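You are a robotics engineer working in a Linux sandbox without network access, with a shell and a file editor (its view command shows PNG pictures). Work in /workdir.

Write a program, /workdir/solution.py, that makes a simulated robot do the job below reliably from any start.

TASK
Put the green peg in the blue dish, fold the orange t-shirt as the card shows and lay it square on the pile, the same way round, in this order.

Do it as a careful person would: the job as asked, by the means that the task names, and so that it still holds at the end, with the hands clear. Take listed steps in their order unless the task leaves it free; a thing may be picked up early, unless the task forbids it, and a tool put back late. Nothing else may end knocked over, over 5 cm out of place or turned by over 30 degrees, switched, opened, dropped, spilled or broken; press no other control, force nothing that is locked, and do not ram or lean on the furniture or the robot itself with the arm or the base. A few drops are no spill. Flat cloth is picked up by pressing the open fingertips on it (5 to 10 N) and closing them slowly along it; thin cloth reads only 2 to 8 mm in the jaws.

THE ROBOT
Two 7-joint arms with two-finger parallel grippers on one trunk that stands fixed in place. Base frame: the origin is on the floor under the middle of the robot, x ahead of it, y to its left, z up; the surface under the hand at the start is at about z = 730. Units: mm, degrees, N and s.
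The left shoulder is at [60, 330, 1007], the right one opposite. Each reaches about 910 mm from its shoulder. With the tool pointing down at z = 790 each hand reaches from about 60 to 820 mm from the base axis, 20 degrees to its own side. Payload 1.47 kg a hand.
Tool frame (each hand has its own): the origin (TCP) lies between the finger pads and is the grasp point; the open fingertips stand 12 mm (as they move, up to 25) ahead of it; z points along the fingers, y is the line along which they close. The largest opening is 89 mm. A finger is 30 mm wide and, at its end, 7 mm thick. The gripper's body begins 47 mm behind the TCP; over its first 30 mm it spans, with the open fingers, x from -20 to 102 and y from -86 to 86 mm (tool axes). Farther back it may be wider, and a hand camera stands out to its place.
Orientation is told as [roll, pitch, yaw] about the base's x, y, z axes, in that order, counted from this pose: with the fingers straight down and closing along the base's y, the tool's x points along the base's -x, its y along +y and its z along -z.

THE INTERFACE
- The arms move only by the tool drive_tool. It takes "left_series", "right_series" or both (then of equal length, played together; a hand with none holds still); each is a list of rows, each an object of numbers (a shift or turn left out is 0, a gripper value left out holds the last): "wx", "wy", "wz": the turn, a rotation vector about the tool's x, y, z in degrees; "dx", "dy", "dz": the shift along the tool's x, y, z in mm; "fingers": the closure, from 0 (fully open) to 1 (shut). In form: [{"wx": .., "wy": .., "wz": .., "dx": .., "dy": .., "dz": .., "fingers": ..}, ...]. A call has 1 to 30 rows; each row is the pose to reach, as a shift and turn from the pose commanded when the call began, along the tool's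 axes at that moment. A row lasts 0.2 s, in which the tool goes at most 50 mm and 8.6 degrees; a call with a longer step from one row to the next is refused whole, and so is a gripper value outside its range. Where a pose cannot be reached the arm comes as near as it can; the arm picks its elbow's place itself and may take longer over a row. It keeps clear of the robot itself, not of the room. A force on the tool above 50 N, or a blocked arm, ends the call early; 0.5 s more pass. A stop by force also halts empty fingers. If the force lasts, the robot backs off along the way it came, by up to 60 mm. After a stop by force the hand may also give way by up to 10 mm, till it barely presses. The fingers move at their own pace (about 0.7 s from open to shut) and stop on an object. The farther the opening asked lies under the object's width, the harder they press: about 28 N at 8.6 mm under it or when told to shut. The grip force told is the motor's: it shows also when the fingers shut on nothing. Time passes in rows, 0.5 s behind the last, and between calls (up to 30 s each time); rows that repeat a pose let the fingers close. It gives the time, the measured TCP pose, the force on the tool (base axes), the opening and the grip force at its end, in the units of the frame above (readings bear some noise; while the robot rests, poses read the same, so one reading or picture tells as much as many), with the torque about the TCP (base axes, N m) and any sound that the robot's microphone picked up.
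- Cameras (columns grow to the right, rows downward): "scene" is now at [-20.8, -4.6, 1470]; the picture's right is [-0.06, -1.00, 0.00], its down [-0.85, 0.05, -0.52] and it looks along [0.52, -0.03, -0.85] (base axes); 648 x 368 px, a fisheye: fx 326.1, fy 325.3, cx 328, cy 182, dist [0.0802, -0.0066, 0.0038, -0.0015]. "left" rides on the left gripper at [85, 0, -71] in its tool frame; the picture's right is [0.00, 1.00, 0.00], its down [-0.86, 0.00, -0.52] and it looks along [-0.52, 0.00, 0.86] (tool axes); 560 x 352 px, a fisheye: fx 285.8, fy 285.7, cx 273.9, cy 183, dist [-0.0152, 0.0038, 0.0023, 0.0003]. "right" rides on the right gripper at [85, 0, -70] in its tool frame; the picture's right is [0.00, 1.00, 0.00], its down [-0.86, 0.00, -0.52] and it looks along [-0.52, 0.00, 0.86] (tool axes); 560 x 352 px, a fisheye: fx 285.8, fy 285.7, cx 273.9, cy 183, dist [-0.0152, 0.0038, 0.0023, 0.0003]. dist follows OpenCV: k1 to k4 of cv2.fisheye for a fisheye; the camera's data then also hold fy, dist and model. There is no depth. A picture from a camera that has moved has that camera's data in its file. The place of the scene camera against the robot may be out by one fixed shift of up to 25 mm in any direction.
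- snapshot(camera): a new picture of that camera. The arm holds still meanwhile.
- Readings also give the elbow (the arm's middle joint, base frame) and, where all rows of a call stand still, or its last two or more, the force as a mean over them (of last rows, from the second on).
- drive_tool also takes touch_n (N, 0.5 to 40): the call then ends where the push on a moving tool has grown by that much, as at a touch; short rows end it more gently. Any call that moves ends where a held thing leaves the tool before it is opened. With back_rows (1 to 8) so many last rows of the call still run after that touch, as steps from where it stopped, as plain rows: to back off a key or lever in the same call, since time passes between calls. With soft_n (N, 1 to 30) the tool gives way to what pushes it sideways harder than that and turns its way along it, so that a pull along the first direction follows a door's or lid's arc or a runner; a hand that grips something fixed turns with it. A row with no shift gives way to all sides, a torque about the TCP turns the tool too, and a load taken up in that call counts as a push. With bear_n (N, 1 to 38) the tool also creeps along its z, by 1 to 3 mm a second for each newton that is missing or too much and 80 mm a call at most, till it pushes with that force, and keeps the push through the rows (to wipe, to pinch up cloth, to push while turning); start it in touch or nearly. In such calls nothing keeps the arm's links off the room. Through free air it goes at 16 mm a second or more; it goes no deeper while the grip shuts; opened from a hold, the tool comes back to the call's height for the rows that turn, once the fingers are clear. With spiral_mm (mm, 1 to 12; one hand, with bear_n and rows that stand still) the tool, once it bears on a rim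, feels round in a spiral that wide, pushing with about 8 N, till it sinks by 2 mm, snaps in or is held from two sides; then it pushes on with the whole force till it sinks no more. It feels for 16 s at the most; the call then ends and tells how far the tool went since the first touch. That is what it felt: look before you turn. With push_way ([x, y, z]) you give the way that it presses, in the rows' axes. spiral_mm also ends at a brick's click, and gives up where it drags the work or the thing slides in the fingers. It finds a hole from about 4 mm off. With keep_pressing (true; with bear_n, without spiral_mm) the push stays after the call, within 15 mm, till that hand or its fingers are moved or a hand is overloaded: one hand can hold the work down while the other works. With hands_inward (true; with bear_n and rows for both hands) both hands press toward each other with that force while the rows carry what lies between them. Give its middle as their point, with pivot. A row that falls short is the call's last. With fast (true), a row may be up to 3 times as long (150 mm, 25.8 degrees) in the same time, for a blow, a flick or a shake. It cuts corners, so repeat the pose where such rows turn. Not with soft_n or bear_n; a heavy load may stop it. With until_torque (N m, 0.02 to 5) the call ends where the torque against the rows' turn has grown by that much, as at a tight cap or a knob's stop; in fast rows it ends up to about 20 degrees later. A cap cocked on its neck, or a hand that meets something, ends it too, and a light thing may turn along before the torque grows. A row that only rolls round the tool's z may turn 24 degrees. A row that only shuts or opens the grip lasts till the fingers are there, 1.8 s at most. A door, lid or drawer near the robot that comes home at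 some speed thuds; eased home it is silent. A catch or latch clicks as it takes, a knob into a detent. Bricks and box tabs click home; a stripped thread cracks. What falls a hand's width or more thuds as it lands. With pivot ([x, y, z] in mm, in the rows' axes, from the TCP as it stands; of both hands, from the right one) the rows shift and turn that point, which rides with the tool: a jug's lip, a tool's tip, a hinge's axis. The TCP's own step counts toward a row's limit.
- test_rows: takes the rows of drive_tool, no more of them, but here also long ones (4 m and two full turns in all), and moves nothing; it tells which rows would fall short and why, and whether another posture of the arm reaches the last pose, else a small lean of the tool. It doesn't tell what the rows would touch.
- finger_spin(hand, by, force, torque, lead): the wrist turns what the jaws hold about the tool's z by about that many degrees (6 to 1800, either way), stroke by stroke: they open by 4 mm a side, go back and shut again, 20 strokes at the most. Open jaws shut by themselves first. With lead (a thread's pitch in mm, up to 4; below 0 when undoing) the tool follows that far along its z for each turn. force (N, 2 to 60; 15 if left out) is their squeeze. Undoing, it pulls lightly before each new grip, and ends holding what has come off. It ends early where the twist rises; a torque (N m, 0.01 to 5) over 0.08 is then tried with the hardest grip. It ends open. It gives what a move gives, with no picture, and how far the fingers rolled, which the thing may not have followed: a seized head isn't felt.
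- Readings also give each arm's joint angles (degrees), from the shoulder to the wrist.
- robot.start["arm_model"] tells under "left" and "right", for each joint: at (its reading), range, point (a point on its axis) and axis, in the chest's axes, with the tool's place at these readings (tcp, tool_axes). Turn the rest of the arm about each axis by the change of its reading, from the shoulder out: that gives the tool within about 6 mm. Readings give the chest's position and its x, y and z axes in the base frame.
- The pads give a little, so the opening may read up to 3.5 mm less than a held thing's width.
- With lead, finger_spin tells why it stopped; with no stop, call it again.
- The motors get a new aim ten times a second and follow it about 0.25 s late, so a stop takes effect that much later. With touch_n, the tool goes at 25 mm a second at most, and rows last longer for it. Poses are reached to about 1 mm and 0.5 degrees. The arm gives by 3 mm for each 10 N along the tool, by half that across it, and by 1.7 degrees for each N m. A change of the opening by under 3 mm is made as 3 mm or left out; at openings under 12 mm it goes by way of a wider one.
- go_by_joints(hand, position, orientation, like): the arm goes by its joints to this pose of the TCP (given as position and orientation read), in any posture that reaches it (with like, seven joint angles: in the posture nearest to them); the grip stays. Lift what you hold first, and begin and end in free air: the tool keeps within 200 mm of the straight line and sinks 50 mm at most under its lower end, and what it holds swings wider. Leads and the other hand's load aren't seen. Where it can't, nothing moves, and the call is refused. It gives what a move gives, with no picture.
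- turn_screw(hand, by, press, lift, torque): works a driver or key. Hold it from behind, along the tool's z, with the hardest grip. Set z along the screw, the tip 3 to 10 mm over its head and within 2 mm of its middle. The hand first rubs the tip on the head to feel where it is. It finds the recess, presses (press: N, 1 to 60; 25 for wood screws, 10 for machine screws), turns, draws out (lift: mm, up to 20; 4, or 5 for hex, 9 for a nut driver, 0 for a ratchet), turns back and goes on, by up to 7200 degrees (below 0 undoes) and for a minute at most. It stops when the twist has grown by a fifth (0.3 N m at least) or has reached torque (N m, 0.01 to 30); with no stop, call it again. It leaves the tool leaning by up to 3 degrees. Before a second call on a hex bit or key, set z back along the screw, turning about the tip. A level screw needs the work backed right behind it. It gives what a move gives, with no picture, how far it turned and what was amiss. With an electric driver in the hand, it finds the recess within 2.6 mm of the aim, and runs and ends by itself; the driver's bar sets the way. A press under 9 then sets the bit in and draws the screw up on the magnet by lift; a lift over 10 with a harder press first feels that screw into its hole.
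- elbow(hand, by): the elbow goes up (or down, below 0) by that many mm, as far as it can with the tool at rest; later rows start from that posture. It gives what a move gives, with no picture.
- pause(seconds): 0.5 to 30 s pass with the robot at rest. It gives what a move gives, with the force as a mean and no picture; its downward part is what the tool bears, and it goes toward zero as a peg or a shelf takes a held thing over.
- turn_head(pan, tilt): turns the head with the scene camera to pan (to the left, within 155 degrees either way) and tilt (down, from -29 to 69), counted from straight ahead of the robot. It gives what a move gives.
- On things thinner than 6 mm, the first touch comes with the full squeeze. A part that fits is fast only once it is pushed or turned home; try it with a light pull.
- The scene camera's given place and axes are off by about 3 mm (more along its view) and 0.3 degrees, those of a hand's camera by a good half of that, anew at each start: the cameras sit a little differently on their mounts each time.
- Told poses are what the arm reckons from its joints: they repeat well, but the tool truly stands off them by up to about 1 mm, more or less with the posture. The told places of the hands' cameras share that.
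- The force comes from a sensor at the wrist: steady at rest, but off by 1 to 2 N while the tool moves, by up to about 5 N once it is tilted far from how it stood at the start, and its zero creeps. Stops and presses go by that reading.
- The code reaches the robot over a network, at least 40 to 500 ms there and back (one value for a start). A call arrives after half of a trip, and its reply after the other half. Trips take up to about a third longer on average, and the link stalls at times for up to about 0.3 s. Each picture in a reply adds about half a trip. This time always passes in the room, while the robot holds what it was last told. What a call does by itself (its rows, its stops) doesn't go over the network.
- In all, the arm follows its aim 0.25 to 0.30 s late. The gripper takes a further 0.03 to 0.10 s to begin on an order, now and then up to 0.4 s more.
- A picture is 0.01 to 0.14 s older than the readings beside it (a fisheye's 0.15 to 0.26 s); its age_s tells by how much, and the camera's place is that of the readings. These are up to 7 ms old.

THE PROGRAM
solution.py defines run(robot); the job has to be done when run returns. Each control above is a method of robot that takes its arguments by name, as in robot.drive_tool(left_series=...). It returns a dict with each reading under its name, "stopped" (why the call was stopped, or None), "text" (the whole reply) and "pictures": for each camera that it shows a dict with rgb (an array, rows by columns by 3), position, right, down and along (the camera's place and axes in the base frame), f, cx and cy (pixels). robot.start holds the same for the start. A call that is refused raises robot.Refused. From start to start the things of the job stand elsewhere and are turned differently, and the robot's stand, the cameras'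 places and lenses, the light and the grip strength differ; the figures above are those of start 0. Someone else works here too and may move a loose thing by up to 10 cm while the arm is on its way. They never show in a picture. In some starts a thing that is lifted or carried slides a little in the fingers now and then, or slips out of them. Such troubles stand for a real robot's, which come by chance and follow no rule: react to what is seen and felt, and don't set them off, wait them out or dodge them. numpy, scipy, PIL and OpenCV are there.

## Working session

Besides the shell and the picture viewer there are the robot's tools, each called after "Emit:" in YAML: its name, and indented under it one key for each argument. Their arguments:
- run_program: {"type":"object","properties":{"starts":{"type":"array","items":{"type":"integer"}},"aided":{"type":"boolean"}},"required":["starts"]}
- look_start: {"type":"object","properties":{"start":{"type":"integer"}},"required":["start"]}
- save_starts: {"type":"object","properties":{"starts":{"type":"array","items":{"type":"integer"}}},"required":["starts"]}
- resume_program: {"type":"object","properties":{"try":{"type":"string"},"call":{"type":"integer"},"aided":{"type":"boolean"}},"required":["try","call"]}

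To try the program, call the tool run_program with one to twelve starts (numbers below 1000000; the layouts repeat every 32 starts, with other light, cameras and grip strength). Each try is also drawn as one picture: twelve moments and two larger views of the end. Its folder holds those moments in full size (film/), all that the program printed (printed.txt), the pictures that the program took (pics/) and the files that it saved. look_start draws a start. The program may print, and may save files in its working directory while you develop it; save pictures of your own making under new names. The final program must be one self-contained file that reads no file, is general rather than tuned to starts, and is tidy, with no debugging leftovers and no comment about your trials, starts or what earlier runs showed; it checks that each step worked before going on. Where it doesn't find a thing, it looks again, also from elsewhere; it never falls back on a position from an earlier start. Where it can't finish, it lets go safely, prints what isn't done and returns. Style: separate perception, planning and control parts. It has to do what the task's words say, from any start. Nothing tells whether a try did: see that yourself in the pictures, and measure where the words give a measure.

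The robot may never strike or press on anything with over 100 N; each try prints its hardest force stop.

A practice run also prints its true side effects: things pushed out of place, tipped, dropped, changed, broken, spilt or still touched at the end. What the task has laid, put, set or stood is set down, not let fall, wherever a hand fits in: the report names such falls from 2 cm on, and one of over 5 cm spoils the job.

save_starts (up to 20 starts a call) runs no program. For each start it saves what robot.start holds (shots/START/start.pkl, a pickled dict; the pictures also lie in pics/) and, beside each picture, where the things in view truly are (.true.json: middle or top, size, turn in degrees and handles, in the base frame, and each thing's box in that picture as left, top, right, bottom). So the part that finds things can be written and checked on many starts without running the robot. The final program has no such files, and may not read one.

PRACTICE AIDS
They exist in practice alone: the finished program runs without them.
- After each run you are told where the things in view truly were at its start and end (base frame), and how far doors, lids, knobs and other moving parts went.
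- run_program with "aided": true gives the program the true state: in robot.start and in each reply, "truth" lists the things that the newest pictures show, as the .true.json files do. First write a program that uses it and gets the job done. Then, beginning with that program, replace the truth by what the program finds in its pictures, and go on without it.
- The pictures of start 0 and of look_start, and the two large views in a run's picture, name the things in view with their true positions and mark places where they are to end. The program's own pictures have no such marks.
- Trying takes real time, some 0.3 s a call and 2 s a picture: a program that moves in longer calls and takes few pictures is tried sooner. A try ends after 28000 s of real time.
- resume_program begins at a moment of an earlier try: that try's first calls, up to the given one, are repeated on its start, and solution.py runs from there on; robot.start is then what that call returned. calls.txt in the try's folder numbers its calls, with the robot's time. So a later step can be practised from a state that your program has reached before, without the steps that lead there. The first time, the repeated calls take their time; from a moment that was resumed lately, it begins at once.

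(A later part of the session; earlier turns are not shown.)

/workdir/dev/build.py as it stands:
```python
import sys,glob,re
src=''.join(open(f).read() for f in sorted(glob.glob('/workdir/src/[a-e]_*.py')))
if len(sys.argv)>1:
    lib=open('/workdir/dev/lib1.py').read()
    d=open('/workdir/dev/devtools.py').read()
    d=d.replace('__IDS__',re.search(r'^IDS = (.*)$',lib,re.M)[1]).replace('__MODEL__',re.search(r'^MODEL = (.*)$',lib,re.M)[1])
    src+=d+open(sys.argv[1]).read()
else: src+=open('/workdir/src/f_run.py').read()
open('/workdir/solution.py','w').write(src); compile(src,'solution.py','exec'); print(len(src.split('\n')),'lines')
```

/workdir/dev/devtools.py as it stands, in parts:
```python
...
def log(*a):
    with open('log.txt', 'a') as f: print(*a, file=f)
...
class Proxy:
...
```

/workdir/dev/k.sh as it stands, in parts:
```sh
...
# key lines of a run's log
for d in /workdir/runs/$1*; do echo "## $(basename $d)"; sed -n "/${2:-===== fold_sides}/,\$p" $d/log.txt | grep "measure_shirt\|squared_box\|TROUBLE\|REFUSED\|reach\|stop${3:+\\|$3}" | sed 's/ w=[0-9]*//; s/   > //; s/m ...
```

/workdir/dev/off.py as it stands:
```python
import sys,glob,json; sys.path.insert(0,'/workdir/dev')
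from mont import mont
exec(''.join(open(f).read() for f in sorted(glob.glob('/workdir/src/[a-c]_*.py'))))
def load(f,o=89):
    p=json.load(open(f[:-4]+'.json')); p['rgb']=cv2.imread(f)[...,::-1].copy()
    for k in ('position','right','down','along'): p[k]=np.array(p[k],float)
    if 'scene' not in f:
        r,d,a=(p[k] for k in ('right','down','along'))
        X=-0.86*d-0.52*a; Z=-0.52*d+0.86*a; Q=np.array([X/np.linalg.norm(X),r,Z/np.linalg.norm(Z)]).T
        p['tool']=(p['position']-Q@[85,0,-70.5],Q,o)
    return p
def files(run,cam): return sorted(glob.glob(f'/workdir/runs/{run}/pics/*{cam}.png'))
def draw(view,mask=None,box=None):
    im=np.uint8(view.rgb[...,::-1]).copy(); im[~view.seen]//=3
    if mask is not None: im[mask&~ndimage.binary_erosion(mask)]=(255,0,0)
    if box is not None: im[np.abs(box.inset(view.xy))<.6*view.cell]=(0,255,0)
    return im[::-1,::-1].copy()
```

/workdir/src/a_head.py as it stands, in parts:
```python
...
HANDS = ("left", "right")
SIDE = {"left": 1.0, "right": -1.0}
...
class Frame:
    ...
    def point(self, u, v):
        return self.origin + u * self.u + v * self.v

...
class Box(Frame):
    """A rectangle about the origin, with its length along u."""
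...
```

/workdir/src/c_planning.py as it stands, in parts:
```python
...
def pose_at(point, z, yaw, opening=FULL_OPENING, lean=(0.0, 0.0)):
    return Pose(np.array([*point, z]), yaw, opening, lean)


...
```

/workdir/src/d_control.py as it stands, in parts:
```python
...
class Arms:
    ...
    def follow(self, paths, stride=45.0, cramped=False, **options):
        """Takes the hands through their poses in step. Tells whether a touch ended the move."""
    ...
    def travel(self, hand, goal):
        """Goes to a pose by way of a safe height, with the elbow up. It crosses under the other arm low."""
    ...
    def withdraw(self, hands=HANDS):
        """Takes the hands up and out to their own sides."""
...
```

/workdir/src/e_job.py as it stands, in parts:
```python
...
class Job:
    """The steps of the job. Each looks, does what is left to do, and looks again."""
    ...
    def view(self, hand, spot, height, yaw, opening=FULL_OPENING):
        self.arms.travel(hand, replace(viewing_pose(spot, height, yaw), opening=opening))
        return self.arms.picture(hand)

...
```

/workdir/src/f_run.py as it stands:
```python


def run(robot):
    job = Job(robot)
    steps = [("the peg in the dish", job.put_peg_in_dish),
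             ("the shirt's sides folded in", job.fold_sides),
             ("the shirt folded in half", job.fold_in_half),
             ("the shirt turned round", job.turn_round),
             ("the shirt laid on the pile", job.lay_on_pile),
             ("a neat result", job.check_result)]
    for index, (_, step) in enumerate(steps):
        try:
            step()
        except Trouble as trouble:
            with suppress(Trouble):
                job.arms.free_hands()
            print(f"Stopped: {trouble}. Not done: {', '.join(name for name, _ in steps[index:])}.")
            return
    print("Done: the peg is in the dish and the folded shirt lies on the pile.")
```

View /workdir/dev/m2.png

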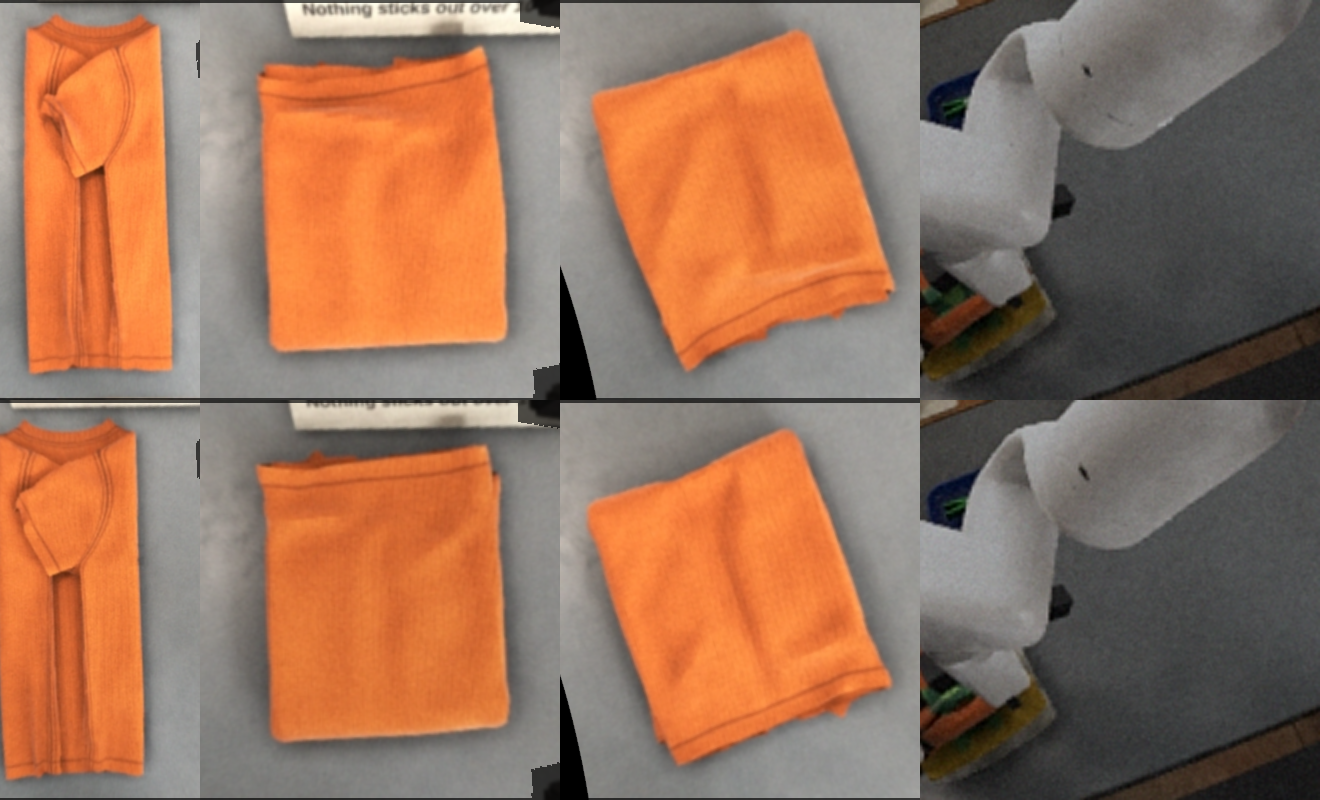

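```bash
cd /workdir && grep -n "" runs/018_start4/calls.txt | sed -n '186,194p' | cut -c1-120; cat > dev/x6.py <<'E'
def run(robot):
    P = Proxy(robot); job = Job(P); arms = job.arms
    log({'folded t-shirt': ([401.0, 199.0, 761.0], -76.0)})
    pile = job.pile = Box(np.array([402.7, 198.0]), 15.2, 223, 180); top = 766
    def pat(hand, u, v, z):
        s = SIDE[hand]
        return pose_at(pile.point(u, s * (v + 7)), z, pile.angle + 180 * s, 0.0, -6 * s * pile.v)
    for h in HANDS: arms.travel(h, pat(h, 85, 125, top + 70))
    for u in (85, 45):
        arms.follow({h: [pat(h, u, 118, top + 8)] for h in HANDS}, cramped=True)
        arms.follow({h: [pat(h, u, 84, top + 8), pat(h, u, 84, top + 8)] for h in HANDS}, stride=8, cramped=True)
        P.snapshot(camera='left')
        arms.follow({h: [pat(h, u, 118, top + 8)] for h in HANDS}, stride=12, cramped=True)
    arms.withdraw()
    job.view('left', job.pile.origin, 380, job.pile.angle + 90)
    job.arms.travel('left', pose_at(job.pile.point(0, 250), 850, 270 + job.pile.angle, lean=-40 * job.pile.v)); P.snapshot(camera='left')
E
python3 dev/build.py dev/x6.py; grep -n "withdraw/carry\|=====" runs/018_start4/log.txt | cut -c1-60 | tail -3
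```

```text
186:186 312.8 s drive_tool
187:187 312.9 s snapshot
188:188 315.3 s drive_tool
189:189 315.3 s snapshot
190:190 318.8 s drive_tool
191:191 323.4 s go_by_joints
192:192 324.4 s drive_tool
193:193 325.5 s pause
194:194 325.6 s snapshot
1040 lines
167:===== lay_on_pile
203:190 withdraw/carry_packet t=318.8 w=902 | L [428.8,380.1
204:===== check_result
```

Emit:
resume_program:
  try: "018_start4"
  call: 190
  aided: true

```text
start 4: the program ran to its end; ended at 349 s after 20 calls; force stops 0; side effects: none; picture: runs/019_start4/film.png
truly, at the start (base frame, mm): green peg middle [317.0, 24.0, 738.0], turned 13.0 degrees; kid dish top [677.0, 125.0, 735.0], turned -90.0 degrees; orange t-shirt middle [486.0, -215.0, 732.0], its own corners (two of the hem, then the upper outer ends) [[255.0, -382.0, 732.0], [255.0, -49.0, 732.0], [601.0, 37.0, 733.0], [601.0, -467.0, 733.0]], the middle of its top edge [689.0, -215.0, 732.0], 100% lying open; blue dish middle [677.0, 125.0, 744.0], turned -90.0 degrees; folded t-shirt middle [401.0, 199.0, 761.0], turned -76.0 degrees; folded t-shirt middle [403.0, 197.0, 740.0], turned -78.0 degrees; felt pen middle [761.0, 271.0, 737.0], turned 86.0 degrees; folding card middle [803.0, -304.0, 845.0], turned -89.0 degrees; teal mailer right lid wing middle [517.0, 412.0, 731.0], turned to 0.0 degrees (shut 90.0, open 0.0); felt pen cap middle [817.0, 267.0, 737.0], turned 86.0 degrees; teal mailer right inner wall middle [356.0, 327.0, 731.0], turned to -0.0 degrees (shut 90.0, open 0.0); teal mailer right back ear middle [436.0, 403.0, 731.0], turned to 0.0 degrees (shut 90.0, open 0.0); teal mailer right wall top middle [356.0, 359.0, 731.0], turned to -0.0 degrees (shut 90.0, open 0.0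); teal mailer right outer wall middle [356.0, 392.0, 731.0], turned to -0.0 degrees (shut 90.0, open 0.0); teal mailer tuck flap middle [592.0, 505.0, 731.0], turned to -0.0 degrees (shut 90.0, open 0.0); teal mailer lid middle [516.0, 505.0, 731.0], turned to -0.0 degrees (shut 90.0, open 0.0)
truly, at the end (base frame, mm): green peg middle [680.0, 129.0, 743.0], turned 90.0 degrees; kid dish top [677.0, 125.0, 735.0], turned -90.0 degrees; orange t-shirt middle [392.0, 196.0, 784.0], its own corners (two of the hem, then the upper outer ends) [[481.0, 278.0, 779.0], [509.0, 182.0, 778.0], [405.0, 262.0, 788.0], [432.0, 145.0, 781.0]], the middle of its top edge [493.0, 244.0, 776.0], 26% lying open; teal mailer middle [356.0, 505.0, 731.0], turned -90.0 degrees; teal mailer right outer wall middle [356.0, 392.0, 731.0], turned to -0.0 degrees (shut 90.0, open 0.0); teal mailer front wall middle [275.0, 505.0, 731.0], turned to 0.0 degrees (shut 90.0, open 0.0); teal mailer right front ear middle [276.0, 403.0, 731.0], turned to -0.0 degrees (shut 90.0, open 0.0); teal mailer right wall top middle [356.0, 359.0, 731.0], turned to -0.0 degrees (shut 90.0, open 0.0); teal mailer right back ear middle [436.0, 403.0, 731.0], turned to 0.0 degrees (shut 90.0, open 0.0); teal mailer back wall middle [437.0, 505.0, 731.0], turned to -0.0 degrees (shut 90.0, open 0.0); teal mailer right inner wall middle [356.0, 327.0, 731.0], turned to -0.0 degrees (shut 90.0, open 0.0); teal mailer left outer wall middle [356.0, 618.0, 731.0], turned to -0.0 degrees (shut 90.0, open 0.0); teal mailer left back ear middle [436.0, 607.0, 731.0], turned to 0.0 degrees (shut 90.0, open 0.0); teal mailer right lid wing middle [517.0, 412.0, 731.0], turned to 0.0 degrees (shut 90.0, open 0.0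); teal mailer lid middle [516.0, 505.0, 731.0], turned to -0.0 degrees (shut 90.0, open 0.0); teal mailer left inner wall middle [356.0, 683.0, 731.0], turned to -0.0 degrees (shut 90.0, open 0.0)
truly, parts that move: teal mailer right lid wing turns from 90 (shut) to 0 (open) degrees: 0 at the start, 0 to 0 on the way, 0 at the end; teal mailer right inner wall turns from 90 (shut) to 0 (open) degrees: -0 at the start, -0 to -0 on the way, -0 at the end; teal mailer right back ear turns from 90 (shut) to 0 (open) degrees: 0 at the start, 0 to 0 on the way, 0 at the end; teal mailer right wall top turns from 90 (shut) to 0 (open) degrees: -0 at the start, -0 to -0 on the way, -0 at the end; teal mailer right outer wall turns from 90 (shut) to 0 (open) degrees: -0 at the start, -0 to -0 on the way, -0 at the end; teal mailer tuck flap turns from 90 (shut) to 0 (open) degrees: -0 at the start, -0 to -0 on the way, -0 at the end; teal mailer lid turns from 90 (shut) to 0 (open) degrees: -0 at the start, -0 to -0 on the way, -0 at the end; teal mailer right front ear turns from 90 (shut) to 0 (open) degrees: -0 at the start, -0 to -0 on the way, -0 at the end
```

```bash
cd /workdir && sed -i "s/    pk=re.findall(\(.*\),log\[log.index('===== turn_round'):\])/    pk=re.findall(\1,log[log.find('===== turn_round'):])/" dev/f.py && C=3 python3 dev/f.py 018_start4,019; sed 's/ w=[0-9]*//; s/J\[[^]]*\]//g' runs/019_start4/log.txt | sed -n '6,15p' | cut -c1-170; python3 - <<'E'
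import cv2,glob,numpy as np
m=cv2.imread('/workdir/dev/m1.png'); f=sorted(glob.glob('/workdir/runs/019_start4/pics/*left.png'))
a=cv2.imread(f[-4]); m[:352,640:]=a[:,120:440]; cv2.imwrite('/workdir/dev/m1.png',m)
E
```

```text
018_start4   near  +4 far  +7 left  +9 right  -3 size 231x185 wn170 wf201 off[ 5. -1.] da+3.4 out9 top806 neck[99. 25.] pk['222x179', '220x179']
019_start4   near  +4 far  +8 left  +1 right  -1 size 232x182 wn173 wf190 off[ 5. -2.] da+2.6 out5 top806 neck[100.  21.] pk[]
5 _run_code/_run_module_as_main t=329.2 | L [451.9,340.3,773.5] ln[1,-6] F[0,0,0] o0.0 g22  | R [517.2,99.5,773.6] ln[-2,6] F[0,0,0] o0.0 g23 
6 _run_code/_run_module_as_main t=331.0 | L [460.7,307.9,773.9] ln[1,-6] F[0,0,0] o0.0 g22  | R [508.4,132.5,773.9] ln[-2,6] F[0,0,0] o0.0 g23 
7 snap left cent[392,196,784] top_806 own_[[481,278,781],[508,183,780],[405,262,788],[432,145,781]] lies0.26 neck[491,245,776]
8 _run_code/_run_module_as_main t=332.3 | L [451.8,341.0,773.7] ln[1,-6] F[-1,0,0] o0.0 g23  | R [517.5,99.5,774.5] ln[-2,6] F[0,0,0] o0.0 g23 
9 _run_code/_run_module_as_main t=333.3 | L [413.2,330.5,773.2] ln[1,-6] F[0,1,0] o0.0 g23  | R [478.4,89.8,774.3] ln[-2,6] F[0,0,0] o0.0 g22 
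10 _run_code/_run_module_as_main t=335.1 | L [422.4,298.1,773.4] ln[1,-6] F[-1,1,0] o0.0 g23  | R [470.0,121.8,774.2] ln[-2,6] F[0,0,0] o0.0 g23 
11 snap left cent[392,196,784] top_809 own_[[482,276,779],[509,182,778],[405,261,788],[431,145,781]] lies0.26 neck[492,244,775]
12 _run_code/_run_module_as_main t=336.4 | L [412.6,330.0,773.6] ln[1,-6] F[-1,0,0] o0.0 g22  | R [479.0,89.8,774.3] ln[-2,6] F[0,0,0] o0.0 g23 
13 withdraw/_run_code t=339.6 | L [429.7,379.9,999.6] ln[0,0] F[0,0,0] o88.8 g0  | R [430.1,-379.8,1000.7] ln[0,0] F[0,0,0] o88.8 g0 
14 travel/view* t=342.1 | L [389.4,245.4,991.0] ln[5,-18] F[0,1,0] o88.8 g0 
```

View /workdir/dev/m1.png

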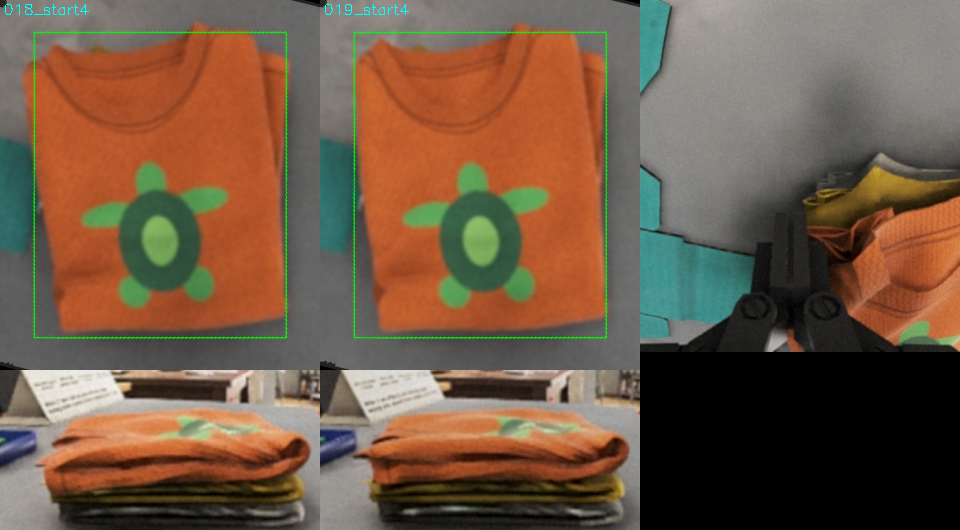

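```bash
cd /workdir && ls -la . src dev | head -100 && wc -l src/*.py && cat src/a_head.py src/b_perception.py
```

```text
.:
total 84
drwxr-xr-x  8 agent agent  4096 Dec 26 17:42 .
drwxr-xr-x 22 root  root   4096 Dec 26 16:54 ..
drwxr-xr-x  4 agent agent  4096 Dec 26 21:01 dev
drwxr-xr-x  2 agent agent  4096 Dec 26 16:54 pics
drwxr-xr-x 46 agent agent  4096 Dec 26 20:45 runs
drwxr-xr-x 42 agent agent  4096 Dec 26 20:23 shots
-rw-r--r--  1 agent agent 52346 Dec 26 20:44 solution.py
drwxr-xr-x  2 agent agent  4096 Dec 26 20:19 src
drwxr-xr-x  3 agent agent  4096 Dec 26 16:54 start0

dev:
total 1964
drwxr-xr-x 4 agent agent    4096 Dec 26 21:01 .
drwxr-xr-x 8 agent agent    4096 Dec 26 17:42 ..
-rw-r--r-- 1 agent agent     539 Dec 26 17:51 build.py
-rw-r--r-- 1 agent agent    1155 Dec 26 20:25 c.py
-rw-r--r-- 1 agent agent    2429 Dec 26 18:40 caps.py
-rw-r--r-- 1 agent agent    4124 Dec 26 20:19 devtools.py
-rw-r--r-- 1 agent agent   10620 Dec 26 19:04 e1.py
-rw-r--r-- 1 agent agent    3191 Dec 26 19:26 e2.py
-rw-r--r-- 1 agent agent     378 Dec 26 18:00 ed.py
-rw-r--r-- 1 agent agent    2125 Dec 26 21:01 f.py
-rw-r--r-- 1 agent agent     320 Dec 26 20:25 k.sh
-rw-r--r-- 1 agent agent    2988 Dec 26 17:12 kin.py
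-rwxr-xr-x 1 agent agent     203 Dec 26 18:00 l.sh
-rw-r--r-- 1 agent agent    8566 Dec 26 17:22 lib0.py
-rw-r--r-- 1 agent agent    9540 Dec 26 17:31 lib1.py
-rw-r--r-- 1 agent agent  601709 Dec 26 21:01 m1.png
-rw-r--r-- 1 agent agent 1216267 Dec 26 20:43 m2.png
-rw-r--r-- 1 agent agent     647 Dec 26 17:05 mont.py
-rw-r--r-- 1 agent agent     950 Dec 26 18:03 off.py
-rw-r--r-- 1 agent agent    1904 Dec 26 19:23 s.py
drwxr-xr-x 2 agent agent    4096 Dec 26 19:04 src_v1
drwxr-xr-x 2 agent agent    4096 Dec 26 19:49 src_v2
-rw-r--r-- 1 agent agent    1381 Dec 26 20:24 t10.py
-rw-r--r-- 1 agent agent    1091 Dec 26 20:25 t11.py
-rw-r--r-- 1 agent agent     417 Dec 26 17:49 t2.py
-rw-r--r-- 1 agent agent    1127 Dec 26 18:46 t3.py
-rw-r--r-- 1 agent agent     526 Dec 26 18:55 t4.py
-rw-r--r-- 1 agent agent     466 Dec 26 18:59 t5.py
-rw-r--r-- 1 agent agent     684 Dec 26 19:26 t6.py
-rw-r--r-- 1 agent agent     736 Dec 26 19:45 t7.py
-rw-r--r-- 1 agent agent    1033 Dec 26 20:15 t8.py
-rw-r--r-- 1 agent agent     957 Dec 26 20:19 t9.py
-rw-r--r-- 1 agent agent    1301 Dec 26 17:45 tm.py
-rw-r--r-- 1 agent agent    2089 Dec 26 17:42 tp.py
-rw-r--r-- 1 agent agent     770 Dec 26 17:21 tv.py
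-rw-r--r-- 1 agent agent     816 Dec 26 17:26 v.py
-rw-r--r-- 1 agent agent    1400 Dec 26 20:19 x1.py
-rw-r--r-- 1 agent agent    2040 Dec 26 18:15 x2.py
-rw-r--r-- 1 agent agent    2335 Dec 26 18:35 x3.py
-rw-r--r-- 1 agent agent    2910 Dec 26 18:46 x4.py
-rw-r--r-- 1 agent agent    1427 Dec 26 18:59 x5.py
-rw-r--r-- 1 agent agent     984 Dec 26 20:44 x6.py

src:
total 68
drwxr-xr-x 2 agent agent  4096 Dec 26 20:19 .
drwxr-xr-x 8 agent agent  4096 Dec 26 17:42 ..
-rw-r--r-- 1 agent agent  2214 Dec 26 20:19 a_head.py
-rw-r--r-- 1 agent agent 13045 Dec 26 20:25 b_perception.py
-rw-r--r-- 1 agent agent 10685 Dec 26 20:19 c_planning.py
-rw-r--r-- 1 agent agent  6706 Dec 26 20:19 d_control.py
-rw-r--r-- 1 agent agent 12483 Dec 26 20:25 e_job.py
-rw-r--r-- 1 agent agent   777 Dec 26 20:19 f_run.py
   79 src/a_head.py
  275 src/b_perception.py
  236 src/c_planning.py
  125 src/d_control.py
  249 src/e_job.py
   19 src/f_run.py
  983 total
"""Puts the green peg in the blue dish, folds the orange t-shirt and lays it on the pile.

The shirt lies on its front. As the card shows, its sides and sleeves are folded in and
it is folded in half. It is then drawn round on the table, lifted by that fold with both
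hands and laid on the pile with its front and collar up. Units: mm, degrees, N; base frame.
"""
from contextlib import suppress
from dataclasses import dataclass, replace
from itertools import permutations

import cv2
import numpy as np
from scipy import ndimage
from scipy.spatial.transform import Rotation

TABLE = 730.0
DISH_RIM = TABLE + 25
FOLDED_WIDTH, FOLDED_LENGTH = 180.0, 220.0
NEAT_WITHIN = 25.0

HANDS = ("left", "right")
SIDE = {"left": 1.0, "right": -1.0}
FULL_OPENING = 89.0
TIP_AHEAD = 25.0
TOOL_DOWN = np.diag([-1.0, 1.0, -1.0])
CAMERA_FROM_TIP = np.array([85.0, 0.0, -96.0])
SAFE_HEIGHT = TABLE + 200


class Trouble(Exception):
    """A step that did not work."""


def unit(angle):
    return np.array([np.cos(np.radians(angle)), np.sin(np.radians(angle))])


def heading(vector):
    return float(np.degrees(np.arctan2(vector[1], vector[0])))


def wrap(angle, near=0.0, period=360.0):
    return near + (angle - near + period / 2) % period - period / 2


@dataclass(frozen=True)
class Frame:
    """Axes on the table: u runs along the angle, v to the left of it."""
    origin: np.ndarray
    angle: float

    @property
    def u(self):
        return unit(self.angle)

    @property
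    def v(self):
        return unit(self.angle + 90)

    def point(self, u, v):
        return self.origin + u * self.u + v * self.v

    def local(self, points):
        return (np.asarray(points) - self.origin) @ np.array([self.u, self.v]).T


@dataclass(frozen=True)
class Box(Frame):
    """A rectangle about the origin, with its length along u."""
    length: float
    width: float

    def inset(self, points):
        """How far the points lie inside the nearest edge."""
        return np.min([self.length / 2, self.width / 2] - np.abs(self.local(points)), axis=-1)

    def corners(self):
        return np.array([self.point(a * self.length / 2, b * self.width / 2)
                         for a in (-1, 1) for b in (-1, 1)])


# ---------------------------------------------------------------- perception

def project(picture, points):
    """Pixels of base-frame points in a fisheye picture."""
    rays = np.asarray(points, float) - picture["position"]
    x, y, z = (rays @ np.asarray(picture[axis]) for axis in ("right", "down", "along"))
    radius = np.hypot(x, y)
    angle = np.arctan2(radius, z)
    bent = angle * np.polyval([*picture["dist"][::-1], 1.0], angle ** 2)
    scale = np.where(angle < 1.3, bent, 10.0) / np.maximum(radius, 1e-9)
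    return np.stack([picture["cx"] + picture["f"] * x * scale,
                     picture["cy"] + picture["fy"] * y * scale], axis=-1)


def clear_pixels(picture):
    """The pixels that show the room and not the camera's own fingers."""
    clear = np.ones(picture["rgb"].shape[:2], np.uint8)
    clear[picture["rgb"].max(axis=2) < 6] = 0
    if "tool" in picture:
        position, axes, opening = picture["tool"]
        gap, tip = opening / 2, TIP_AHEAD + 1 - 12 * (opening / FULL_OPENING) ** 3
        pad = [(gap - 2, tip), (gap + 10, tip), (gap - 2, tip - 50), (gap + 18, tip - 50)]
        link = [(gap - 2, tip - 38), (gap + 24, tip - 38), (gap - 8, -50), (gap + 48, -50)]
        for side in (-1, 1):
            for part in (pad, link):
                solid = np.array([(x, side * y, z) for x in (-18, 18) for y, z in part])
                pixels = project(picture, position + solid @ axes.T)
                cv2.fillConvexPoly(clear, cv2.convexHull(np.int32(pixels)), 0)
    return clear


class TopView:
    """A picture laid flat on the level plane at height z, round a centre."""

    def __init__(self, picture, centre, reach, z, cell=1.0):
        steps = np.arange(-reach, reach + cell, cell)
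        self.centre, self.cell = np.array(centre), cell
        self.xy = np.stack(np.meshgrid(centre[0] + steps, centre[1] + steps, indexing="ij"), axis=-1)
        pixels = np.float32(project(picture, np.dstack([self.xy, np.full(self.xy.shape[:2], z)])))
        smooth = cv2.GaussianBlur(np.float32(picture["rgb"]), (0, 0), 0.6)
        self.rgb = cv2.remap(smooth, pixels, None, cv2.INTER_LINEAR)
        self.seen = cv2.remap(clear_pixels(picture), pixels, None, cv2.INTER_NEAREST) > 0
        self.seen &= np.pad(np.ones((len(steps) - 6,) * 2, bool), 3)
        self.hue, self.saturation, self.value = cv2.split(cv2.cvtColor(self.rgb / 255, cv2.COLOR_RGB2HSV))

    def coloured(self, low, high, saturation):
        return (self.seen & ((self.hue - low) % 360 <= (high - low) % 360)
                & (self.saturation > saturation) & (self.value > 0.08))

    def warm(self):
        """Orange or yellow; glare makes the one look like the other."""
        return self.coloured(5, 68, 0.36)

    def green(self):
        return self.coloured(85, 150, 0.24)

    def blue(self):
        return self.coloured(205, 255, 0.34)

    def blobs(self, mask, smallest, largest, close=3.0):
        """The mask's pieces with holes filled, largest first, within these areas (mm2)."""
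        size = 2 * max(1, round(close / self.cell)) + 1
        mask = cv2.morphologyEx(np.uint8(mask), cv2.MORPH_CLOSE, np.ones((size, size), np.uint8))
        mask = cv2.morphologyEx(mask, cv2.MORPH_OPEN, np.ones((3, 3), np.uint8))
        labels, _ = ndimage.label(ndimage.binary_fill_holes(mask))
        areas = np.bincount(labels.ravel())[1:] * self.cell ** 2
        return [labels == k + 1 for k in np.argsort(-areas) if smallest <= areas[k] <= largest]

    def outline(self, blob):
        return self.xy[blob & ~ndimage.binary_erosion(blob)]

    def hidden_share(self, blob):
        """The share of a blob's rim that borders on what the picture doesn't show."""
        rim = ndimage.binary_dilation(blob, iterations=3) & ~blob
        return 1 - self.seen[rim].mean()


def enclosing_box(points):
    """The smallest rectangle round the points, its length being the longer side."""
    centre, (a, b), angle = cv2.minAreaRect(np.float32(points))
    return Box(np.array(centre), wrap(angle if a >= b else angle + 90, period=180), max(a, b), min(a, b))


def middle_of(points):
    return (points.min(axis=0) + points.max(axis=0)) / 2


def edge_line(points, low, high, side):
    """Slope and offset of the second coordinate's outer limit, between low and high of the first."""
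    points = points[(points[:, 0] >= low) & (points[:, 0] <= high)]
    bins = np.int32((points[:, 0] - low) / 4)
    limit = np.array([points[bins == k][np.argmax(side * points[bins == k, 1])] for k in np.unique(bins)])
    if len(limit) < 5:
        raise Trouble("an edge of the cloth is not in view")
    weights = np.ones(len(limit))
    for _ in range(6):
        line = np.polyfit(limit[:, 0], limit[:, 1], 1, w=weights)
        weights = 1 / np.hypot(1.5, limit[:, 1] - np.polyval(line, limit[:, 0]))
    return line


def squared_box(outline, angle):
    """The rectangle of a folded garment, set by its two long sides, near the given angle."""
    frame = Frame(outline.mean(axis=0), angle)
    for _ in range(3):
        local = frame.local(outline)
        start, end = local[:, 0].min(), local[:, 0].max()
        trim = 0.14 * (end - start)
        left, right = (edge_line(local, start + trim, end - trim, side) for side in (1, -1))
        middle, axis = (start + end) / 2, (left + right) / 2
        frame = Frame(frame.point(middle, np.polyval(axis, middle)), frame.angle + np.degrees(np.arctan(axis[0])))
    return Box(frame.origin, frame.angle, end - start, np.polyval(left - right, middle))


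def search_view(picture, z):
    return TopView(picture, (500.0, 0.0), 620, z, cell=2.0)


def find_peg(view, pile):
    """The peg's box; the green print on the pile is told from it by its shape and place."""
    found = []
    for blob in view.blobs(view.green(), 450, 3200):
        points = view.xy[blob]
        box = enclosing_box(points)
        on_pile = pile.inset(box.origin) > 0
        if 62 < box.length < 115 and 13 < box.width < 44 and view.hidden_share(blob) < 0.15:
            axis = np.linalg.eigh(np.cov(points.T))[1][:, 1]
            frame = Frame(points.mean(axis=0), wrap(heading(axis), period=180))
            along = frame.local(points)[:, 0]
            centre = frame.point((along.min() + along.max()) / 2, 0)
            found.append((on_pile, abs(box.length - 84), Box(centre, frame.angle, box.length, box.width)))
    return min(found, key=lambda entry: entry[:2])[2] if found else None


def find_dish(view):
    for blob in view.blobs(view.blue(), 6000, 24000, close=6):
        box = enclosing_box(view.xy[blob])
        if box.length < 190 and box.width > 70 and view.hidden_share(blob) < 0.1:
            return box
    return None


def dish_is_at(view, dish):
    """Whether the part of the dish that is in view lies where the box says."""
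    open_view = view.seen & ~ndimage.binary_dilation(view.green(), iterations=4)
    inset, blue = dish.inset(view.xy), view.blue()
    inner, ring = open_view & (inset > 6) & (inset < 20), open_view & (inset < -14) & (inset > -28)
    return inner.sum() > 500 and blue[inner].mean() > 0.7 and blue[ring].mean() < 0.06


def find_folded(view, mask):
    """The box of the folded shirt nearest to the middle of the view, with u towards its collar."""
    area, found = FOLDED_WIDTH * FOLDED_LENGTH, []
    for blob in view.blobs(mask, 0.6 * area, 1.6 * area):
        outline = view.outline(blob)
        rough = enclosing_box(outline)
        if rough.length < 1.3 * FOLDED_LENGTH and view.hidden_share(blob) < 0.1:
            found.append(collar_ahead(squared_box(outline, rough.angle), outline))
    return min(found, key=lambda box: np.linalg.norm(box.origin - view.centre), default=None)


def find_pile(view):
    """The pile's top shirt is the yellowest warm thing of some size, whatever the light makes of it."""
    hues = np.sort(view.hue[view.warm()])[::-1][:int(FOLDED_WIDTH * FOLDED_LENGTH / 3 / view.cell ** 2)]
    return find_folded(view, view.warm() & (view.hue > max(30, hues[-1] - 12))) if len(hues) else None


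def find_laid_shirt(view, pile):
    """The shirt on top of the pile, if the print on its front shows."""
    inner = pile.inset(view.xy) > 30
    if view.green()[inner].mean() < 0.03 or view.warm()[inner].mean() < 0.5:
        return None
    return find_folded(view, view.warm() & (view.hue < np.median(view.hue[inner & view.warm()]) + 11))


def pile_beside_shirt(view, pile):
    """The pile's box, set by the part that a shirt hanging behind it leaves in view."""
    ahead = pile.local(view.xy)[..., 0] < pile.length / 2 - 45
    for blob in view.blobs(view.warm() & ahead, 50 * FOLDED_WIDTH, FOLDED_LENGTH * FOLDED_WIDTH * 1.6):
        part = squared_box(view.outline(blob), pile.angle)
        if abs(part.width - pile.width) < 12:
            return replace(pile, origin=part.point((pile.length - part.length) / 2, 0), angle=part.angle)
    return pile


def collar_ahead(box, outline):
    """Turns a folded shirt's box so that u points to the end with the neck's hollow."""
    local = box.local(outline)
    middle = local[np.abs(local[:, 1]) < 0.08 * box.width, 0]
    return box if middle.max() < -middle.min() else replace(box, angle=wrap(box.angle + 180))


def top_height(first, second, box):
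    """The height at which two pictures from different places agree on the top of the box."""
    heights = np.arange(TABLE + 10, TABLE + 130, 2.0)
    scores = []
    for z in heights:
        views = [TopView(picture, box.origin, 130, z, cell=2.0) for picture in (first, second)]
        shared = views[0].seen & views[1].seen & (box.inset(views[0].xy) > 22)
        tints = [(view.rgb[..., 0] / (view.rgb.sum(axis=2) + 1))[shared] for view in views]
        scores.append(np.corrcoef(*tints)[0, 1] if shared.sum() > 500 else -1.0)
    if max(scores) < 0.6:
        raise Trouble("the height of the pile can't be made out")
    return float(heights[int(np.argmax(scores))])


def cloth_blob(view, pile, smallest):
    """The warm piece beside the pile that is deepest in colour: wood and tiles are paler than the shirt."""
    blobs = view.blobs(view.warm() & (pile.inset(view.xy) < -12), smallest, 260000)
    depths = [np.median(view.saturation[blob]) for blob in blobs]
    return blobs[int(np.argmax(depths))] if max(depths, default=0) > 0.48 else None


def find_cloth(view, pile, hidden=0.35):
    """What the picture shows of the outline of the shirt on the table, unless more than that share is hidden."""
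    blob = cloth_blob(view, pile, 0.5 * FOLDED_WIDTH * FOLDED_LENGTH)
    if blob is None or view.hidden_share(blob) > hidden:
        return None
    return view.xy[blob & ~ndimage.binary_erosion(blob) & ndimage.binary_erosion(view.seen, iterations=3)]


def find_edge(picture, pile, place, inward):
    """The point of the cloth's edge that a finger coming inward at this place meets first."""
    view, frame = TopView(picture, place, 60, TABLE + 3), Frame(place, inward)
    blob = cloth_blob(view, pile, 500)
    if blob is None:
        return None
    local = frame.local(view.xy[blob])
    local = local[np.abs(local[:, 1]) < 10]
    return frame.point(np.percentile(local[:, 0], 0.5), 0) if len(local) > 100 else None


@dataclass(frozen=True)
class Shirt(Frame):
    """The shirt on the table: origin in the middle of the hem, u towards the collar."""
    length: float
    outline: np.ndarray

    def side_line(self, side):
        """The side below the sleeve."""
        return edge_line(self.outline, 0.04 * self.length, 0.48 * self.length, side)

    def side_at(self, side, u):
        return float(np.polyval(self.side_line(side), u))

    def width(self):
        return self.side_at(1, self.length / 4) - self.side_at(-1, self.length / 4)

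    def sleeve_tip(self, side):
        upper = self.outline[self.outline[:, 0] > self.length / 2]
        reach = side * upper[:, 1]
        return np.array([upper[reach > reach.max() - 3, 0].mean(), side * reach.max()])

    def shoulder(self):
        """How far the shoulders reach along u, beside the collar."""
        out = np.abs(self.outline[:, 1])
        ends = [self.outline[(out > 72) & (out < 84) & (side * self.outline[:, 1] > 0), 0] for side in (1, -1)]
        return float(np.mean([end.max() for end in ends if len(end)]))


def measure_shirt(outline, angle):
    """Sets the shirt's frame by the lower part of its two sides and by its hem."""
    frame = Frame(outline.mean(axis=0), angle)
    for _ in range(3):
        local = frame.local(outline)
        start, end = local[:, 0].min(), local[:, 0].max()
        left, right = (edge_line(local, start + 25, (start + end) / 2 - 10, side) for side in (1, -1))
        axis = (left + right) / 2
        hem = edge_line(local[:, ::-1], np.polyval(right, start) + 15, np.polyval(left, start) - 15, -1)
        v = np.polyval(axis, start)
        frame = Frame(frame.point(np.polyval(hem, v), v), frame.angle + np.degrees(np.arctan(axis[0])))
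    local = frame.local(outline)
    return Shirt(frame.origin, frame.angle, float(local[:, 0].max()), local)
```

```bash
cd /workdir && cat src/c_planning.py
```

```text
# ------------------------------------------------------------------ planning

PINCH_MARGIN = 5.0
HAND_SPREAD = 64.0


@dataclass(frozen=True)
class Pose:
    """A hand: where its fingertips are, its yaw, its opening, and how its fingers lean in x and y."""
    tip: np.ndarray
    yaw: float
    opening: float = FULL_OPENING
    lean: tuple = (0.0, 0.0)

    @property
    def axes(self):
        lean = Rotation.from_rotvec([self.lean[1], -self.lean[0], 0], degrees=True)
        return (lean * Rotation.from_euler("z", self.yaw, degrees=True)).as_matrix() @ TOOL_DOWN

    @property
    def tcp(self):
        return self.tip - TIP_AHEAD * self.axes[:, 2]

    def moved(self, level=(0.0, 0.0), up=0.0, **changes):
        return replace(self, tip=self.tip + [*level, up], **changes)

    def at_height(self, z):
        return self.moved(up=z - self.tip[2])

    def towards(self, goal, share):
        return Pose(self.tip + share * (goal.tip - self.tip), self.yaw + share * (goal.yaw - self.yaw),
                    goal.opening, self.lean + share * np.subtract(goal.lean, self.lean))

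    def rows_to(self, goal, stride):
        """How many rows the way to the goal takes."""
        tilt = np.linalg.norm(np.subtract(goal.lean, self.lean))
        shift = np.linalg.norm(goal.tip - self.tip) + TIP_AHEAD * np.radians(tilt)
        return max(1, int(np.ceil(max(shift / stride, np.hypot(goal.yaw - self.yaw, tilt) / 7.8))))


def pose_at(point, z, yaw, opening=FULL_OPENING, lean=(0.0, 0.0)):
    return Pose(np.array([*point, z]), yaw, opening, lean)


class Reach:
    """What an arm can reach with its elbow up."""

    def __init__(self, start, hand):
        model = start["arm_model"][hand]
        points = np.array(model["point"])
        self.side = SIDE[hand]
        self.shoulder = start["chest position"] + points[0] @ np.array(start["chest axes"])
        self.span = np.linalg.norm(points[3] - points[0]) + np.linalg.norm(points[5] - points[3])
        wrist = np.array(model["tool_axes"]) @ (points[5] - model["tcp"])
        self.wrist_back, self.wrist_aside = -wrist[2], np.hypot(wrist[0], wrist[1])

    def wrist_distance(self, pose):
        along = pose.axes[:, 2]
        way = pose.tcp - self.wrist_back * along - self.shoulder
        return np.hypot(way @ along, np.linalg.norm(np.cross(way, along)) - self.wrist_aside)

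    def reaches(self, pose, cramped=False):
        """Near the shoulder the elbow swings aside, which is allowed only where the move may be cramped."""
        return self.span / (5.5 if cramped else 3) <= self.wrist_distance(pose) <= self.span - 12

    def leaned(self, pose, cramped=False):
        """The pose, with the fingers leaning from or to the shoulder as far as reaching it takes."""
        way = unit(heading(pose.tip - self.shoulder)) * np.sign(self.wrist_distance(pose) - self.span / 2)
        for lean in range(50):
            candidate = replace(pose, lean=pose.lean + lean * way)
            if self.reaches(candidate, cramped):
                return candidate
        raise Trouble(f"the place {pose.tip.round()} is out of reach")

    def posture(self, pose):
        bearing = heading(pose.tip - self.shoulder)
        return [-self.side * bearing, 20.0, 0.0, 100.0, 0.0, 60.0, wrap(self.side * (pose.yaw - bearing) - 180)]


def viewing_pose(spot, height, yaw):
    """Puts the hand's camera over a spot, which then lies amid the part of the picture free of fingers."""
    pose = pose_at(spot, TABLE + height, yaw, lean=-19 * unit(yaw))
    return replace(pose, tip=pose.tip - pose.axes @ CAMERA_FROM_TIP)


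@dataclass(frozen=True)
class Grip:
    """A pinch on an edge of the cloth. One finger stays on the cloth and the other scoops the edge up.

    The scoop is how much lower that finger stands; depth is the way from the edge to its crease.
    """
    edge: np.ndarray
    inward: float
    yaw: float
    opening: float
    scoop: float
    depth: float = 0.0

    @property
    def inset(self):
        """How far inside the edge the cloth will leave the fingertips."""
        return self.opening - PINCH_MARGIN

    def landing(self):
        way = unit(self.inward)
        return pose_at(self.edge + (self.inset - self.opening / 2) * way, TABLE + 2 + self.scoop, self.yaw,
                       self.opening, np.degrees(self.scoop / (self.opening + 7)) * way)

    def closing(self):
        """The hand shifts a row ahead of the fingers, which start late."""
        openings = [self.opening] * 2 + list(np.linspace(self.opening, 12, 6)) + [0.0, 0.0]
        return [self.landing().moved((self.opening - max(ahead, 3)) / 2 * unit(self.inward), opening=opening)
                for opening, ahead in zip(openings, openings[1:] + [0.0])]


def side_grips(shirt, side, width):
    """Grips on what lies beyond that width from the other side: the sleeve's tip and the hem's corner.

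    The hand on that side takes the sleeve. The depths allow for the round of the crease.
    """
    near, far = HANDS[::int(side)]
    other_side = shirt.side_line(-side)
    inward = shirt.angle + np.degrees(np.arctan(other_side[0])) - 90 * side
    grips = {}
    for hand, (u, v), turn, allowance in ((near, shirt.sleeve_tip(side), 180 * side, -9),
                                          (far, (22, shirt.side_at(side, 22)), 0, 3)):
        beyond = side * (v - np.polyval(other_side, u)) - width
        if beyond + allowance > 34:
            grips[hand] = Grip(shirt.point(u, v), inward, shirt.angle + turn, 32.0, 1.5, beyond + allowance)
    return grips


def shift_into_reach(shirt, reach):
    """How far the shirt has to go to the left for the left hand to reach its right hem corner."""
    corner = pose_at(shirt.point(22, shirt.side_at(-1, 22) + 11), TABLE + 3, shirt.angle, lean=2 * shirt.v)
    return next((shift for shift in range(0, 200, 2) if reach.reaches(corner.moved(shift * shirt.v))), 0)


def hem_grips(strip):
    return {hand: Grip(strip.point(0, side * HAND_SPREAD), strip.angle, strip.angle + 270 * side, 37.0, 5.0,
                       strip.shoulder() / 2 - 1) for hand, side in SIDE.items()}


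def turning_grips(packet):
    """One hand on the middle of the fold. A packet is the folded shirt's box, with u towards the fold."""
    return {"right": Grip(packet.point(packet.length / 2, 0), packet.angle + 180, packet.angle - 90, 37.0, 6.0)}


def carrying_grips(packet):
    return {hand: Grip(packet.point(packet.length / 2, side * HAND_SPREAD), packet.angle + 180,
                       packet.angle + 270 * side, 37.0, 6.0) for hand, side in SIDE.items()}


def set_on_edges(grips, edges):
    """The grips on the edges as seen from close by. Their bites make up for a slanting edge."""
    outward = {hand: (grip.edge - edges[hand]) @ unit(grip.inward) for hand, grip in grips.items()}
    extra = {hand: out - np.mean(list(outward.values())) for hand, out in outward.items()}
    return {hand: replace(grip, edge=edges[hand], opening=grip.opening + extra[hand], depth=grip.depth + extra[hand])
            for hand, grip in grips.items()}


def fold_path(start, grip, end_height, end_lean):
    """The arc that turns the held cloth over its crease."""
    way, radius = unit(grip.inward), grip.depth - grip.inset
    path = []
    for share in np.arange(2, 15) / 14:
        angle = np.pi * share
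        z = TABLE + 3 + 0.85 * radius * np.sin(angle) + (end_height - 3) * min(1.0, 3 * share)
        lean = -end_lean * np.clip((share - 0.3) / 0.6, 0, 1) * way
        path.append(pose_at(start.tip[:2] + radius * (1 - np.cos(angle)) * way, z, start.yaw, 0.0, lean))
    return path


def wiping_path(start, away):
    """Opens the fingers a little and wipes a thin edge flat while leaving it."""
    return [start.moved(out * away, up, opening=18.0)
            for out, up in ((0, 0), (0, 0), (12, 0), (26, 2), (36, 14), (36, 50))]


def leaving_path(start, away):
    """Frees the thick edge of the folded shirt and rises over it, so that the shirt isn't drawn along."""
    return [start.moved(out * away, up, opening=32.0)
            for out, up in ((0, 0), (5, 0), (10, 0), (12, 8), (24, 18), (34, 30), (34, 60))]


def turning_path(start, packet):
    """Draws the packet round on the table like a trailer, till its fold points away from the robot."""
    drawbar, turning_x = 150.0, 330.0
    axle = start.tip[:2] - drawbar * packet.u
    if packet.angle < -160:
        axle = axle + (start.tip[0] - turning_x) * packet.u
    path = []
    for bearing in np.linspace(packet.angle, 24, 22):
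        lean = np.interp(bearing, (-160, -100), (5, 20)) * unit(bearing + 180)
        path.append(pose_at(axle + drawbar * unit(bearing), start.tip[2], bearing - 90, 0.0, lean))
        axle = axle + 5 * unit(bearing) * (bearing < -100 or bearing > -15)
    return path


def lifting_path(start, grip, height):
    """Raises the fold over the far end of the shirt, which hardly slides until it hangs."""
    rise = height - start.tip[2]
    return [start.moved(130 * (1 - np.cos(angle)) * unit(grip.inward),
                        rise * np.sin(angle) * (0.6 + 0.4 * np.sin(angle)), lean=(0.0, 0.0))
            for angle in np.radians(np.arange(10, 91, 10))]


def over_pile(pile, hand, u, z):
    """A carrying hand's pose; the right wrist is at its limit when the pile is turned far clockwise."""
    yaw = max(pile.angle, -10.0) - 270 if hand == "right" else pile.angle + 270
    lean = np.interp(u, (-80, 20), (5, 15)) * pile.u
    return pose_at(pile.point(u, SIDE[hand] * HAND_SPREAD + 3), z, yaw, 0.0, lean)


def laying_path(pile, top, hand, hanging, end):
    """Lowers the shirt's free end behind the pile, then draws the shirt over the pile's far edge."""
    behind = pile.length / 2 + 28
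    return [over_pile(pile, hand, u, top + z) for u, z in
            ((behind, hanging - 15), (behind - 50, hanging - 40), (20, 105), (end + 35, 34), (end, 26))]


def peg_route(start, dish, pile):
    """Poses by which the peg gets over the dish, lengthwise, without passing over the pile."""
    def clear(route):
        return all(pile.inset(np.linspace(a, b, 30)[4:-4]).max() < -35 for a, b in zip(route, route[1:]))

    def length(route):
        return np.linalg.norm(np.diff(route, axis=0), axis=1).sum()

    corners = list(replace(pile, length=pile.length + 100, width=pile.width + 100).corners())
    routes = [[start.tip[:2], *via, dish.origin] for count in range(3) for via in permutations(corners, count)]
    best = min(routes, key=lambda route: (not clear(route), length(route)))
    yaws = [start.yaw] * (len(best) - 1) + [wrap(dish.angle, 90, 180)]
    return [pose_at(place, start.tip[2], yaw, 0.0) for place, yaw in zip(best, yaws)]
```

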